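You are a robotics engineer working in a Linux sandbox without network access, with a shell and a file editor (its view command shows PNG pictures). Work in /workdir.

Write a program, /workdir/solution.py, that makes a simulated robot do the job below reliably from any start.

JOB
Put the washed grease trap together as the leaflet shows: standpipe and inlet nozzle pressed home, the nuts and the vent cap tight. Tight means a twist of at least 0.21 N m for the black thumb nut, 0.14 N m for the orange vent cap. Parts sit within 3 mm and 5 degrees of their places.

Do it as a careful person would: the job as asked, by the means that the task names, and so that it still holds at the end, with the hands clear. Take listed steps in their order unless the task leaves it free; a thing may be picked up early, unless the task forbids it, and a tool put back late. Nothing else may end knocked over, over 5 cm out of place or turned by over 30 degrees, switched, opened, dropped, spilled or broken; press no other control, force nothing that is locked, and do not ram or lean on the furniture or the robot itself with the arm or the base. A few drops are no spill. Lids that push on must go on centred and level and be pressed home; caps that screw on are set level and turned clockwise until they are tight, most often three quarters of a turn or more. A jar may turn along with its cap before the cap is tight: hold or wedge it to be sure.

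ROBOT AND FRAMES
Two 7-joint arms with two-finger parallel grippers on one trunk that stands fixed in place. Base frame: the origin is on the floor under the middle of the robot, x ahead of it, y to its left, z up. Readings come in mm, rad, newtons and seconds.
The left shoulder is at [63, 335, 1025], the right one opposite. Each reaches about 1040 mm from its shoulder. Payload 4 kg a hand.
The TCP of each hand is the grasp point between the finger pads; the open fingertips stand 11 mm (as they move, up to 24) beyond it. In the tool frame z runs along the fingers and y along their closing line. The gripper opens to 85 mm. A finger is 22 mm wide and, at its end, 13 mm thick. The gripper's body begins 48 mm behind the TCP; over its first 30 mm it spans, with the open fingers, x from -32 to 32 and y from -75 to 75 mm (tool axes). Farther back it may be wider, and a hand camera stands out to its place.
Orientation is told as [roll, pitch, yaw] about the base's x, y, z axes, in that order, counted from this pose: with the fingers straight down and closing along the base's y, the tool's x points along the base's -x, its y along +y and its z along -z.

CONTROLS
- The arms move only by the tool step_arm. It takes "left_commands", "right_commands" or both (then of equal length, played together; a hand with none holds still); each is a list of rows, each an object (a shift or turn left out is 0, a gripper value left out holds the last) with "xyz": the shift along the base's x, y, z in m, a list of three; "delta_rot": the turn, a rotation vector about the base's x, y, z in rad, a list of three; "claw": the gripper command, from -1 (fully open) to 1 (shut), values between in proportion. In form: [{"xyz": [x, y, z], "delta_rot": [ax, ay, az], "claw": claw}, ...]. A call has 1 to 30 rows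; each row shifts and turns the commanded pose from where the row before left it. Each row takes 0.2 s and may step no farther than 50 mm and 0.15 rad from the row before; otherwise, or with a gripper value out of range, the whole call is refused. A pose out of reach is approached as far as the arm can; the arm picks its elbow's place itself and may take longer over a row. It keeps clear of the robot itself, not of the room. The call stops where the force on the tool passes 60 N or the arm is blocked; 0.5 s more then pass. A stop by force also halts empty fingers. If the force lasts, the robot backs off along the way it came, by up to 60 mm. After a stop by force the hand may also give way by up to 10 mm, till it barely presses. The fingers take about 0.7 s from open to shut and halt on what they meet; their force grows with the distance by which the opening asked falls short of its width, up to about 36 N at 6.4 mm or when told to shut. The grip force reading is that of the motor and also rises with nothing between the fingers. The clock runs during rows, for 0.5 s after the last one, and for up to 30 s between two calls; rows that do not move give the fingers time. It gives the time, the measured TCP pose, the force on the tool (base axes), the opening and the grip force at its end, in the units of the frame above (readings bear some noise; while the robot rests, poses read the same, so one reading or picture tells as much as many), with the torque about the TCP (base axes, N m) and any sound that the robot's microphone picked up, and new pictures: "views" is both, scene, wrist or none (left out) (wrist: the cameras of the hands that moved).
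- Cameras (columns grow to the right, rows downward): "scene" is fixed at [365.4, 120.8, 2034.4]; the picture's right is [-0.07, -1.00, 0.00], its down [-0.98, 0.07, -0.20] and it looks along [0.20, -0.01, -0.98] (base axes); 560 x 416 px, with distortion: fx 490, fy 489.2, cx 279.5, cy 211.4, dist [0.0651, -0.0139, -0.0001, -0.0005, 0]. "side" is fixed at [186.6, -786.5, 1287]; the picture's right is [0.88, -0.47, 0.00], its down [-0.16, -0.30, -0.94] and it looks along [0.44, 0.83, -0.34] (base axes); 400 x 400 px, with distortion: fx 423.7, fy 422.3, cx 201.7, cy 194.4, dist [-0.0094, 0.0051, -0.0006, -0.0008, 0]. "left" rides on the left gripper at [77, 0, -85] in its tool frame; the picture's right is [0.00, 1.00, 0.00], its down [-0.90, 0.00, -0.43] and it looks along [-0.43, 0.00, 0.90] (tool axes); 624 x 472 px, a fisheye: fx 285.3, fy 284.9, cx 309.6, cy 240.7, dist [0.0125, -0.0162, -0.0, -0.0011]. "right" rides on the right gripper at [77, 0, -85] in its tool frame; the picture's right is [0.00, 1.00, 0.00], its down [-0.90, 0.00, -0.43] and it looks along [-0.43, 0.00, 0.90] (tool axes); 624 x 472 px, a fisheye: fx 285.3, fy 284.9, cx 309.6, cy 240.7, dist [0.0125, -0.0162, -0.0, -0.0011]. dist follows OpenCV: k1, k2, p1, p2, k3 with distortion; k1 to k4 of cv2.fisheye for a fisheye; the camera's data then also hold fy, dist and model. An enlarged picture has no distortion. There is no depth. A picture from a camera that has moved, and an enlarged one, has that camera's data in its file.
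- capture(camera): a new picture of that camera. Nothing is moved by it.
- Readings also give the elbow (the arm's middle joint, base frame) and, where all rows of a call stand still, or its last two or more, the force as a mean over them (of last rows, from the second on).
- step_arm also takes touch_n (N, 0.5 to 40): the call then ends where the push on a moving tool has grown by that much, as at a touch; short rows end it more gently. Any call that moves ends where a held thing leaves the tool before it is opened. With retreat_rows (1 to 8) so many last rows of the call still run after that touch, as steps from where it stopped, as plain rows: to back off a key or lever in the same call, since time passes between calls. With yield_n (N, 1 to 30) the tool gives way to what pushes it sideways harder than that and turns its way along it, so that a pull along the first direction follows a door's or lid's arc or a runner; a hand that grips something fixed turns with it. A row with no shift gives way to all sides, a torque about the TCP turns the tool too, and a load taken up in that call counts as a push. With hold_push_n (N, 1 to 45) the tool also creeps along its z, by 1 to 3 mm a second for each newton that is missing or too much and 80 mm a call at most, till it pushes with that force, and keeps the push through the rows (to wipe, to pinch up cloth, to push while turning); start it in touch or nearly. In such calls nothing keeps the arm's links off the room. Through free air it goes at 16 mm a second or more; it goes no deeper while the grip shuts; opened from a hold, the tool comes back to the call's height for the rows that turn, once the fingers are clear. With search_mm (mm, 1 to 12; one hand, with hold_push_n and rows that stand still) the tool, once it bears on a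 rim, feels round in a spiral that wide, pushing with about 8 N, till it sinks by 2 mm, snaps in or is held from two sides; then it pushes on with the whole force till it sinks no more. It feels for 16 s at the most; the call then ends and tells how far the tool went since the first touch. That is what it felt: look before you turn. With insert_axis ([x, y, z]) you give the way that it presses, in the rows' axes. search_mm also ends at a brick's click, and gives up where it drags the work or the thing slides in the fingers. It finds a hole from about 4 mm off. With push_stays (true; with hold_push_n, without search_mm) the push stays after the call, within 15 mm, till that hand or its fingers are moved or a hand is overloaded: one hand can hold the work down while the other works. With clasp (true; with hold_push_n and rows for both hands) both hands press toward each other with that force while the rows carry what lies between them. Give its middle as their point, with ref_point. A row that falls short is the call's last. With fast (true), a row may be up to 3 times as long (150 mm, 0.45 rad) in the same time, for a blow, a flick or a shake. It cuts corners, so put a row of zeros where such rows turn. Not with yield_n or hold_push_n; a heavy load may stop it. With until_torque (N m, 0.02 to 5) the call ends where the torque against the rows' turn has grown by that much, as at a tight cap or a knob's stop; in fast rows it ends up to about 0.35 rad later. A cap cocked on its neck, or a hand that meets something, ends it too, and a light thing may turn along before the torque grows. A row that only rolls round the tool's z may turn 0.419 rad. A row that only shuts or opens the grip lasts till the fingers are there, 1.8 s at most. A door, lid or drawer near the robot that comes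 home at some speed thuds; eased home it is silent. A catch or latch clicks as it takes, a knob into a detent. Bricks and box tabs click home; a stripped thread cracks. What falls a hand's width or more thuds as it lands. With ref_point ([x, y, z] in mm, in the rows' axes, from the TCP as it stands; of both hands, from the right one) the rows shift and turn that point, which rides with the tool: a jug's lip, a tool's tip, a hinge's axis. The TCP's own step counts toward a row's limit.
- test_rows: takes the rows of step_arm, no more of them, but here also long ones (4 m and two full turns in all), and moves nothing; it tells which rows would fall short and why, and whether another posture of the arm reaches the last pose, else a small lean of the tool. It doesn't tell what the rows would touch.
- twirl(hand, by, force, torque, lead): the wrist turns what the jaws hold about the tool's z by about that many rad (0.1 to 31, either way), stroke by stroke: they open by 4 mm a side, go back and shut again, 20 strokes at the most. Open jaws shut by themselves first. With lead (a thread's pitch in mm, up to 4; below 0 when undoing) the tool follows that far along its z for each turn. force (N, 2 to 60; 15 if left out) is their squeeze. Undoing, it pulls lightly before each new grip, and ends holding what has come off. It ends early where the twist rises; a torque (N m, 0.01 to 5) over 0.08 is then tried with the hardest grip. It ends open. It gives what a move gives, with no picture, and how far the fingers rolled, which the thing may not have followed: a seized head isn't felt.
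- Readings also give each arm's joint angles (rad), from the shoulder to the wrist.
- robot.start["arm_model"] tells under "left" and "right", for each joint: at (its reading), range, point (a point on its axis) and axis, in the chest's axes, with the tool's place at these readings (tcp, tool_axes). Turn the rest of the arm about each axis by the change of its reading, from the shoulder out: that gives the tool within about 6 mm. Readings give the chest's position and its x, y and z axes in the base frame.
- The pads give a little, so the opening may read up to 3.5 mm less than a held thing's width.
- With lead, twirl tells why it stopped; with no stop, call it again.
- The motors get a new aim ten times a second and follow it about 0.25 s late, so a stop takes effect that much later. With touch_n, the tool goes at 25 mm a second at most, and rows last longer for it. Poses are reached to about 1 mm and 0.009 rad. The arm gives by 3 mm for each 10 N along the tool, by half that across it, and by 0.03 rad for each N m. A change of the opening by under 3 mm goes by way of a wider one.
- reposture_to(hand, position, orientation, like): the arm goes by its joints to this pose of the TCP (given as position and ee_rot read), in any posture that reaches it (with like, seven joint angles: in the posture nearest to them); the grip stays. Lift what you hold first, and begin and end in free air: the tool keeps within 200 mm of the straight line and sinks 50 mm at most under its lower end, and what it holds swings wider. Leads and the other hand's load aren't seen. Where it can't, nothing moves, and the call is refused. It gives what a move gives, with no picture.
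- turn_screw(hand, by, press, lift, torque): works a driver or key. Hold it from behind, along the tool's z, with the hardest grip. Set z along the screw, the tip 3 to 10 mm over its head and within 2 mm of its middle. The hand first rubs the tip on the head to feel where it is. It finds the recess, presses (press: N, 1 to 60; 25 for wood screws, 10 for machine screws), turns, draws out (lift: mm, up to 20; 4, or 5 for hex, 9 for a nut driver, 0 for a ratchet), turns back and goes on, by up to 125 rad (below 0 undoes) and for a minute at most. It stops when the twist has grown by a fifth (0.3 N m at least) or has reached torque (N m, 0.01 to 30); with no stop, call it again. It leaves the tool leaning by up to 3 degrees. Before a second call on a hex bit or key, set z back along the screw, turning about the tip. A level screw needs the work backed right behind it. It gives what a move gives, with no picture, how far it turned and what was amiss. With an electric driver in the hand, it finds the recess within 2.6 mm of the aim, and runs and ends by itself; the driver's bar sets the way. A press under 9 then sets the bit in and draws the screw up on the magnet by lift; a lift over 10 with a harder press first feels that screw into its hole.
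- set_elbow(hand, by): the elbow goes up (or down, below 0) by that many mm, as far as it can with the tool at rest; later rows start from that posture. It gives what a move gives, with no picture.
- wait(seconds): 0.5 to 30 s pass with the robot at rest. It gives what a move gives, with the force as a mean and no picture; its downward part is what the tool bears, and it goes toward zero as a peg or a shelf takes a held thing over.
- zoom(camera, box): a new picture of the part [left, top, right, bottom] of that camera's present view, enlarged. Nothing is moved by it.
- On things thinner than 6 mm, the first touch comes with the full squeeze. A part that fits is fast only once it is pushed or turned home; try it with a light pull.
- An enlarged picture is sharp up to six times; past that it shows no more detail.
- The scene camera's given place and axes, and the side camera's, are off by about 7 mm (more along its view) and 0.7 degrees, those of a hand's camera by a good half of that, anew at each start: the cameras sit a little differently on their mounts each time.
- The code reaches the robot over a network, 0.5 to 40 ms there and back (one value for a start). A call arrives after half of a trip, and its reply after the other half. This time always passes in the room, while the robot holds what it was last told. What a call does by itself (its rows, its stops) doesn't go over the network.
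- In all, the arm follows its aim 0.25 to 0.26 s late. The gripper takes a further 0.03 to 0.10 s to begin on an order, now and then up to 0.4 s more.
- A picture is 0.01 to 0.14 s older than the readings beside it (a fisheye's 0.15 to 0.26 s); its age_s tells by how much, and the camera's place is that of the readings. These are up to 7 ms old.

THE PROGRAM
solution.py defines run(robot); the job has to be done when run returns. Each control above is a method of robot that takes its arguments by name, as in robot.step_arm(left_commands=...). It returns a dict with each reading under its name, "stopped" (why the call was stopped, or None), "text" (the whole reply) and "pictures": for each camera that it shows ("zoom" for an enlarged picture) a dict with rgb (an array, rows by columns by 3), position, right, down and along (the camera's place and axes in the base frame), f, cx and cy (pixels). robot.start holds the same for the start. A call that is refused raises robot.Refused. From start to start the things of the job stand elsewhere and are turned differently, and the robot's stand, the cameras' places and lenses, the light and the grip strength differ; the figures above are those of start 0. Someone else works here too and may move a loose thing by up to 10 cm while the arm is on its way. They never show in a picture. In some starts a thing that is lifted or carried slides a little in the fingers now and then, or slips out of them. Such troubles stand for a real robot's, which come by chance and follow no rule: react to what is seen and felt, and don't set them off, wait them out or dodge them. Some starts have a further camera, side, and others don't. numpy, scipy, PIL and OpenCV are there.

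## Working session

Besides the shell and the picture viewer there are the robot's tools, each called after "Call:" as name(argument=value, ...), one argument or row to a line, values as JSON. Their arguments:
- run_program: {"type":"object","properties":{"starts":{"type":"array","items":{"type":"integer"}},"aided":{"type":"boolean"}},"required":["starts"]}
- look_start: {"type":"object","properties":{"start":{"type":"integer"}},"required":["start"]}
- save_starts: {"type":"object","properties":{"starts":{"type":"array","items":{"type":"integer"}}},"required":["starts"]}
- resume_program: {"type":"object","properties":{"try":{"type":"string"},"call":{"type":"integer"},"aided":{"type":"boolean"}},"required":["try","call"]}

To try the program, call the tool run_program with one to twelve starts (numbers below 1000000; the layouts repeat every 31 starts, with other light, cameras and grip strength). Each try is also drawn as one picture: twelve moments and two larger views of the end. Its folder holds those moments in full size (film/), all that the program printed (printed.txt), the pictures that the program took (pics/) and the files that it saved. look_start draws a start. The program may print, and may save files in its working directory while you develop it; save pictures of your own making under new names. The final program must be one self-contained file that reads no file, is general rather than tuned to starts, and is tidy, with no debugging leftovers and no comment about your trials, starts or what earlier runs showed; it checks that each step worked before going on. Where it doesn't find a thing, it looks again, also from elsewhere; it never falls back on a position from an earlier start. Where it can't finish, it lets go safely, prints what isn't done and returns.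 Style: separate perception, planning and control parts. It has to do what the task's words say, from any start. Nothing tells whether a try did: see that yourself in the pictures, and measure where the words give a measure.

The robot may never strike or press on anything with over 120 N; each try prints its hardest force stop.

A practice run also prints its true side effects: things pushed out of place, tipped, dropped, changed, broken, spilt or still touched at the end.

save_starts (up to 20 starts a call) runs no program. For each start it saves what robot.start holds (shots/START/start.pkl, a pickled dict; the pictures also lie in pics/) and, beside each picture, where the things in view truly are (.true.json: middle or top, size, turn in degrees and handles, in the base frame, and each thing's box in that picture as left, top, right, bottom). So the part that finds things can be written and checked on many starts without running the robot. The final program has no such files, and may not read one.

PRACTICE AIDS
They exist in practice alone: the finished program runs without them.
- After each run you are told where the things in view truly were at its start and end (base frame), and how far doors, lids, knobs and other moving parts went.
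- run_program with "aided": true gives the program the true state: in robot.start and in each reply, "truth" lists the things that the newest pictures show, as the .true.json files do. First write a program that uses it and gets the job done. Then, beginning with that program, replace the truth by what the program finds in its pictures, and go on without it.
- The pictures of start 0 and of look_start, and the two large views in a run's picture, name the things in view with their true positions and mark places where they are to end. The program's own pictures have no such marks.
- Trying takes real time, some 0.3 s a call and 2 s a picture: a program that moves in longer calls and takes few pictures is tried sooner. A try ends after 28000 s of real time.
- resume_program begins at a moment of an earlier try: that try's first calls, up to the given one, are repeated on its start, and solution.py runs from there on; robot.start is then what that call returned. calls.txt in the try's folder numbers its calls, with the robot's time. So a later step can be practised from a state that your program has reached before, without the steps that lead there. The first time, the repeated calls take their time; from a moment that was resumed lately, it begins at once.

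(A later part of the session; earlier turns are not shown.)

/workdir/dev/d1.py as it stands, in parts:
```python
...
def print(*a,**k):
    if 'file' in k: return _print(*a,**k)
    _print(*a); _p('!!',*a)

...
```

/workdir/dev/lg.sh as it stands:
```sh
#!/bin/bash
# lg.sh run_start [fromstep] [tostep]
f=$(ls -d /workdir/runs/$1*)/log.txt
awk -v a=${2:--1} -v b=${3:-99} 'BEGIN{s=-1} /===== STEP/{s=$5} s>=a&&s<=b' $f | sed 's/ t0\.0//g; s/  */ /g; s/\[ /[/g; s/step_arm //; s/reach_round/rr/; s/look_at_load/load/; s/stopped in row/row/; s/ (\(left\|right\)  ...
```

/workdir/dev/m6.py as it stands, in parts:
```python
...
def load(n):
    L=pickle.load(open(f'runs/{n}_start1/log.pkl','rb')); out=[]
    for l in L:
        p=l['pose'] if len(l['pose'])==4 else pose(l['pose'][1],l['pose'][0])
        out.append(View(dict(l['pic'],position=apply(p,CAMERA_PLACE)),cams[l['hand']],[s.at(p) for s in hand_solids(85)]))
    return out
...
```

Call:
run_program(
  starts=[7,0,3,4,5,6],
  aided=true,
)

```text
start 7: the program ran to its end; ended at 2398 s after 1405 calls; force stops 0; side effects: none; picture: runs/024_start7/film.png
truly, at the start (base frame, mm): steel grease trap tank middle [618.0, -69.0, 912.0], turned -89.0 degrees; green baffle middle [582.0, -293.0, 901.0], turned -90.0 degrees; yellow baffle middle [582.0, -383.0, 901.0], turned -90.0 degrees; green baffle middle [582.0, -338.0, 901.0], turned -90.0 degrees; red siphon bell middle [622.0, -460.0, 870.0], turned -90.0 degrees; steel strainer basket middle [732.0, -350.0, 875.0], turned 0.0 degrees; grey trap lid middle [710.0, 265.0, 859.0], turned -90.0 degrees; white standpipe middle [731.0, -458.0, 888.0], turned -58.0 degrees; black thumb nut middle [507.0, 384.0, 852.0], turned -162.0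 degrees; black thumb nut middle [584.0, 234.0, 852.0], turned -6.0 degrees; black thumb nut middle [474.0, 227.0, 848.0], turned -78.0 degrees; black thumb nut middle [537.0, 482.0, 848.0], turned -133.0 degrees; blue inlet nozzle middle [609.0, -572.0, 867.0], turned 102.0 degrees; orange vent cap middle [568.0, 367.0, 853.0], turned 92.0 degrees; blue draining tray middle [652.0, 265.0, 846.0], turned -90.0 degrees
truly, at the end (base frame, mm): steel grease trap tank middle [618.0, -69.0, 912.0], turned -89.0 degrees; green baffle middle [618.0, -34.0, 904.0], turned -89.0 degrees; yellow baffle middle [617.0, -72.0, 904.0], turned -89.0 degrees; green baffle middle [619.0, -111.0, 904.0], turned -89.0 degrees; red siphon bell middle [619.0, -157.0, 916.0], turned 16.0 degrees; steel strainer basket middle [617.0, 15.0, 926.0], turned 91.0 degrees; grey trap lid middle [618.0, -68.0, 980.0], turned -89.0 degrees; white standpipe middle [619.0, -157.0, 891.0], turned 78.0 degrees; black thumb nut middle [700.0, 38.0, 978.0], turned 31.0 degrees; black thumb nut middle [703.0, -172.0, 978.0], turned -72.0 degrees; black thumb nut middle [532.0, 35.0, 978.0], turned -147.0 degrees; black thumb nut middle [535.0, -175.0, 978.0], turned 96.0 degrees; blue inlet nozzle middle [609.0, -572.0, 867.0], turned 102.0 degrees; orange vent cap middle [596.0, 381.0, 853.0], turned 94.0 degrees
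the vent cap is not where it was; looking again
the vent cap does not go into its place; trying again
the vent cap does not go into its place; trying again
the vent cap does not go into its place; trying again
Stopped: the vent cap does not go into its place. Not done: vent cap, inlet nozzle.

start 0: the program ran to its end; ended at 780 s after 463 calls; force stops 0; side effects: none; picture: runs/024_start0/film.png
truly, at the start (base frame, mm): steel grease trap tank middle [670.0, 80.0, 912.0], turned 83.0 degrees; green baffle middle [632.0, -143.0, 901.0], turned -90.0 degrees; yellow baffle middle [632.0, -233.0, 901.0], turned -90.0 degrees; green baffle middle [632.0, -188.0, 901.0], turned -90.0 degrees; red siphon bell middle [619.0, -279.0, 870.0], turned 112.0 degrees; steel strainer basket middle [760.0, -188.0, 875.0], turned 7.0 degrees; grey trap lid middle [760.0, 415.0, 859.0], turned -90.0 degrees; white standpipe middle [752.0, -325.0, 888.0], turned -90.0 degrees; black thumb nut middle [602.0, 408.0, 852.0], turned 175.0 degrees; black thumb nut middle [577.0, 283.0, 852.0], turned 79.0 degrees; black thumb nut middle [607.0, 619.0, 848.0], turned -52.0 degrees; black thumb nut middle [660.0, 623.0, 848.0], turned -170.0 degrees; blue inlet nozzle middle [624.0, -397.0, 867.0], turned 77.0 degrees; orange vent cap middle [523.0, 512.0, 849.0], turned 178.0 degrees; grey draining tray middle [692.0, -245.0, 857.0], turned -90.0 degrees
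truly, at the end (base frame, mm): steel grease trap tank middle [670.0, 80.0, 912.0], turned 83.0 degrees; green baffle middle [666.0, 47.0, 904.0], turned -97.0 degrees; yellow baffle middle [670.0, 85.0, 904.0], turned -97.0 degrees; green baffle middle [676.0, 121.0, 904.0], turned -97.0 degrees; red siphon bell middle [681.0, 167.0, 916.0], turned -120.0 degrees; steel strainer basket middle [659.0, -2.0, 926.0], turned -97.0 degrees; grey trap lid middle [670.0, 81.0, 981.0], turned 83.0 degrees; white standpipe middle [681.0, 167.0, 891.0], turned 52.0 degrees; black thumb nut middle [602.0, 408.0, 852.0], turned 175.0 degrees; black thumb nut middle [577.0, 283.0, 852.0], turned 79.0 degrees; black thumb nut middle [607.0, 619.0, 848.0], turned -52.0 degrees; black thumb nut middle [660.0, 623.0, 848.0], turned -170.0 degrees; blue inlet nozzle middle [624.0, -397.0, 867.0], turned 77.0 degrees; orange vent cap middle [523.0, 512.0, 849.0], turned 178.0 degrees
no hand can take the thumb nut to its place; trying again
no hand can take the thumb nut to its place; trying again
no hand can take the thumb nut to its place; trying again
no hand can take the thumb nut to its place; trying again
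Stopped: no hand can take the thumb nut to its place. Not done: thumb nut, thumb nut, thumb nut, thumb nut, vent cap, inlet nozzle.

start 3: the program ran to its end; ended at 1870 s after 1115 calls; force stops 0; side effects: none; picture: runs/024_start3/film.png
truly, at the start (base frame, mm): steel grease trap tank middle [615.0, 71.0, 912.0], turned -92.0 degrees; green baffle middle [582.0, -143.0, 901.0], turned -90.0 degrees; yellow baffle middle [582.0, -233.0, 901.0], turned -90.0 degrees; green baffle middle [582.0, -188.0, 901.0], turned -90.0 degrees; red siphon bell middle [563.0, -318.0, 870.0], turned 66.0 degrees; steel strainer basket middle [732.0, -200.0, 875.0], turned 0.0 degrees; grey trap lid middle [710.0, 415.0, 859.0], turned -90.0 degrees; white standpipe middle [722.0, -330.0, 888.0], turned 11.0 degrees; black thumb nut middle [584.0, 299.0, 852.0], turned 170.0 degrees; black thumb nut middle [475.0, 580.0, 848.0], turned -5.0 degrees; black thumb nut middle [464.0, 351.0, 848.0], turned -112.0 degrees; black thumb nut middle [524.0, 638.0, 848.0], turned -111.0 degrees; blue inlet nozzle middle [586.0, -458.0, 867.0], turned 90.0 degrees; orange vent cap middle [530.0, 316.0, 853.0], turned -147.0 degrees
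truly, at the end (base frame, mm): steel grease trap tank middle [615.0, 72.0, 912.0], turned -92.0 degrees; green baffle middle [617.0, 105.0, 904.0], turned -92.0 degrees; yellow baffle middle [615.0, 68.0, 904.0], turned -93.0 degrees; green baffle middle [614.0, 29.0, 904.0], turned -93.0 degrees; steel strainer basket middle [620.0, 155.0, 926.0], turned -92.0 degrees; grey trap lid middle [616.0, 72.0, 980.0], turned -92.0 degrees; white standpipe middle [611.0, -16.0, 891.0], turned 98.0 degrees; black thumb nut middle [536.0, 180.0, 978.0], turned 167.0 degrees; black thumb nut middle [704.0, 173.0, 978.0], turned -52.0 degrees; black thumb nut middle [694.0, -37.0, 978.0], turned -159.0 degrees; black thumb nut middle [527.0, -30.0, 978.0], turned 140.0 degrees; blue inlet nozzle middle [619.0, 155.0, 996.0], turned 178.0 degrees; orange vent cap middle [612.0, -16.0, 982.0], turned -179.0 degrees
the thumb nut is not between the fingers; looking again

start 4: the program ran to its end; ended at 1904 s after 1129 calls; force stops 0; side effects: none; picture: runs/024_start4/film.png
truly, at the start (base frame, mm): steel grease trap tank middle [638.0, -72.0, 912.0], turned -89.0 degrees; green baffle middle [582.0, -293.0, 901.0], turned -90.0 degrees; yellow baffle middle [582.0, -383.0, 901.0], turned -90.0 degrees; green baffle middle [582.0, -338.0, 901.0], turned -90.0 degrees; red siphon bell middle [672.0, -478.0, 870.0], turned -91.0 degrees; steel strainer basket middle [732.0, -350.0, 875.0], turned 0.0 degrees; grey trap lid middle [710.0, 265.0, 859.0], turned -90.0 degrees; white standpipe middle [706.0, -602.0, 884.0], turned 98.0 degrees; black thumb nut middle [582.0, 158.0, 852.0], turned 83.0 degrees; black thumb nut middle [508.0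, 485.0, 848.0], turned -125.0 degrees; black thumb nut middle [622.0, 500.0, 848.0], turned 40.0 degrees; black thumb nut middle [472.0, 303.0, 848.0], turned 75.0 degrees; blue inlet nozzle middle [540.0, -470.0, 871.0], turned 37.0 degrees; orange vent cap middle [518.0, 376.0, 853.0], turned -79.0 degrees
truly, at the end (base frame, mm): steel grease trap tank middle [637.0, -71.0, 912.0], turned -88.0 degrees; green baffle middle [637.0, -37.0, 904.0], turned -89.0 degrees; yellow baffle middle [638.0, -76.0, 904.0], turned -88.0 degrees; green baffle middle [637.0, -113.0, 904.0], turned -88.0 degrees; red siphon bell middle [640.0, -159.0, 916.0], turned 15.0 degrees; steel strainer basket middle [633.0, 12.0, 926.0], turned 92.0 degrees; grey trap lid middle [637.0, -71.0, 980.0], turned -88.0 degrees; white standpipe middle [639.0, -159.0, 891.0], turned -140.0 degrees; black thumb nut middle [549.0, 31.0, 978.0], turned 11.0 degrees; black thumb nut middle [556.0, -179.0, 978.0], turned 140.0 degrees; black thumb nut middle [717.0, 36.0, 978.0], turned -26.0 degrees; black thumb nut middle [724.0, -173.0, 978.0], turned 38.0 degrees; blue inlet nozzle middle [634.0, 12.0, 996.0], turned 81.0 degrees; orange vent cap middle [640.0, -159.0, 982.0], turned -107.0 degrees

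start 5: the program ran to its end; ended at 1868 s after 1102 calls; force stops 0; side effects: none; picture: runs/024_start5/film.png
truly, at the start (base frame, mm): steel grease trap tank middle [611.0, 34.0, 912.0], turned -92.0 degrees; green baffle middle [582.0, -193.0, 901.0], turned -90.0 degrees; yellow baffle middle [582.0, -283.0, 901.0], turned -90.0 degrees; green baffle middle [582.0, -238.0, 901.0], turned -90.0 degrees; red siphon bell middle [539.0, -493.0, 866.0], turned -3.0 degrees; steel strainer basket middle [732.0, -250.0, 875.0], turned 0.0 degrees; grey trap lid middle [710.0, 365.0, 859.0], turned -90.0 degrees; white standpipe middle [831.0, -299.0, 884.0], turned 8.0 degrees; black thumb nut middle [516.0, 292.0, 852.0], turned 111.0 degrees; black thumb nut middle [474.0, 220.0, 848.0], turned 126.0 degrees; black thumb nut middle [516.0, 390.0, 852.0], turned -68.0 degrees; black thumb nut middle [615.0, 617.0, 848.0], turned 168.0 degrees; blue inlet nozzle middle [482.0, -401.0, 867.0], turned -33.0 degrees; orange vent cap middle [581.0, 412.0, 853.0], turned 64.0 degrees; blue draining tray middle [652.0, 365.0, 846.0], turned -90.0 degrees
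truly, at the end (base frame, mm): steel grease trap tank middle [611.0, 34.0, 912.0], turned -92.0 degrees; green baffle middle [611.0, 68.0, 904.0], turned -93.0 degrees; yellow baffle middle [610.0, 29.0, 904.0], turned -92.0 degrees; green baffle middle [610.0, -8.0, 904.0], turned -92.0 degrees; red siphon bell middle [608.0, -53.0, 916.0], turned 100.0 degrees; steel strainer basket middle [614.0, 118.0, 926.0], turned -93.0 degrees; grey trap lid middle [610.0, 34.0, 980.0], turned -92.0 degrees; white standpipe middle [607.0, -54.0, 891.0], turned 96.0 degrees; black thumb nut middle [690.0, -75.0, 978.0], turned 91.0 degrees; black thumb nut middle [531.0, 142.0, 978.0], turned 52.0 degrees; black thumb nut middle [699.0, 135.0, 978.0], turned -132.0 degrees; black thumb nut middle [523.0, -68.0, 978.0], turned 41.0 degrees; blue inlet nozzle middle [613.0, 117.0, 996.0], turned -21.0 degrees; orange vent cap middle [607.0, -54.0, 982.0], turned 17.0 degrees

start 6: the program ran to its end; ended at 1158 s after 712 calls; force stops 0; side effects: none; picture: runs/024_start6/film.png
truly, at the start (base frame, mm): steel grease trap tank middle [618.0, -12.0, 912.0], turned -89.0 degrees; green baffle middle [582.0, -243.0, 901.0], turned -90.0 degrees; yellow baffle middle [582.0, -333.0, 901.0], turned -90.0 degrees; green baffle middle [582.0, -288.0, 901.0], turned -90.0 degrees; red siphon bell middle [606.0, -411.0, 870.0], turned -143.0 degrees; steel strainer basket middle [725.0, -330.0, 875.0], turned 4.0 degrees; grey trap lid middle [710.0, 315.0, 859.0], turned -90.0 degrees; white standpipe middle [722.0, -458.0, 888.0], turned 115.0 degrees; black thumb nut middle [471.0, 411.0, 848.0], turned 83.0 degrees; black thumb nut middle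 [550.0, 405.0, 852.0], turned 36.0 degrees; black thumb nut middle [542.0, 315.0, 852.0], turned -90.0 degrees; black thumb nut middle [584.0, 180.0, 852.0], turned -91.0 degrees; blue inlet nozzle middle [539.0, -429.0, 871.0], turned 169.0 degrees; orange vent cap middle [619.0, 533.0, 849.0], turned 104.0 degrees; blue draining tray middle [652.0, 315.0, 846.0], turned -90.0 degrees
truly, at the end (base frame, mm): steel grease trap tank middle [617.0, -12.0, 912.0], turned -89.0 degrees; green baffle middle [618.0, 21.0, 904.0], turned -89.0 degrees; yellow baffle middle [617.0, -16.0, 904.0], turned -89.0 degrees; green baffle middle [619.0, -55.0, 904.0], turned -89.0 degrees; red siphon bell middle [618.0, -100.0, 916.0], turned -37.0 degrees; steel strainer basket middle [617.0, 71.0, 926.0], turned 91.0 degrees; grey trap lid middle [617.0, -13.0, 980.0], turned -89.0 degrees; white standpipe middle [619.0, -100.0, 891.0], turned -139.0 degrees; black thumb nut middle [471.0, 411.0, 848.0], turned 83.0 degrees; black thumb nut middle [551.0, 405.0, 852.0], turned 36.0 degrees; black thumb nut middle [703.0, -116.0, 978.0], turned -163.0 degrees; black thumb nut middle [532.0, 92.0, 978.0], turned -76.0 degrees; blue inlet nozzle middle [539.0, -429.0, 871.0], turned 169.0 degrees; orange vent cap middle [619.0, 533.0, 849.0], turned 104.0 degrees
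Stopped: it found no way there; nothing moved. Not done: thumb nut, thumb nut, vent cap, inlet nozzle.
```

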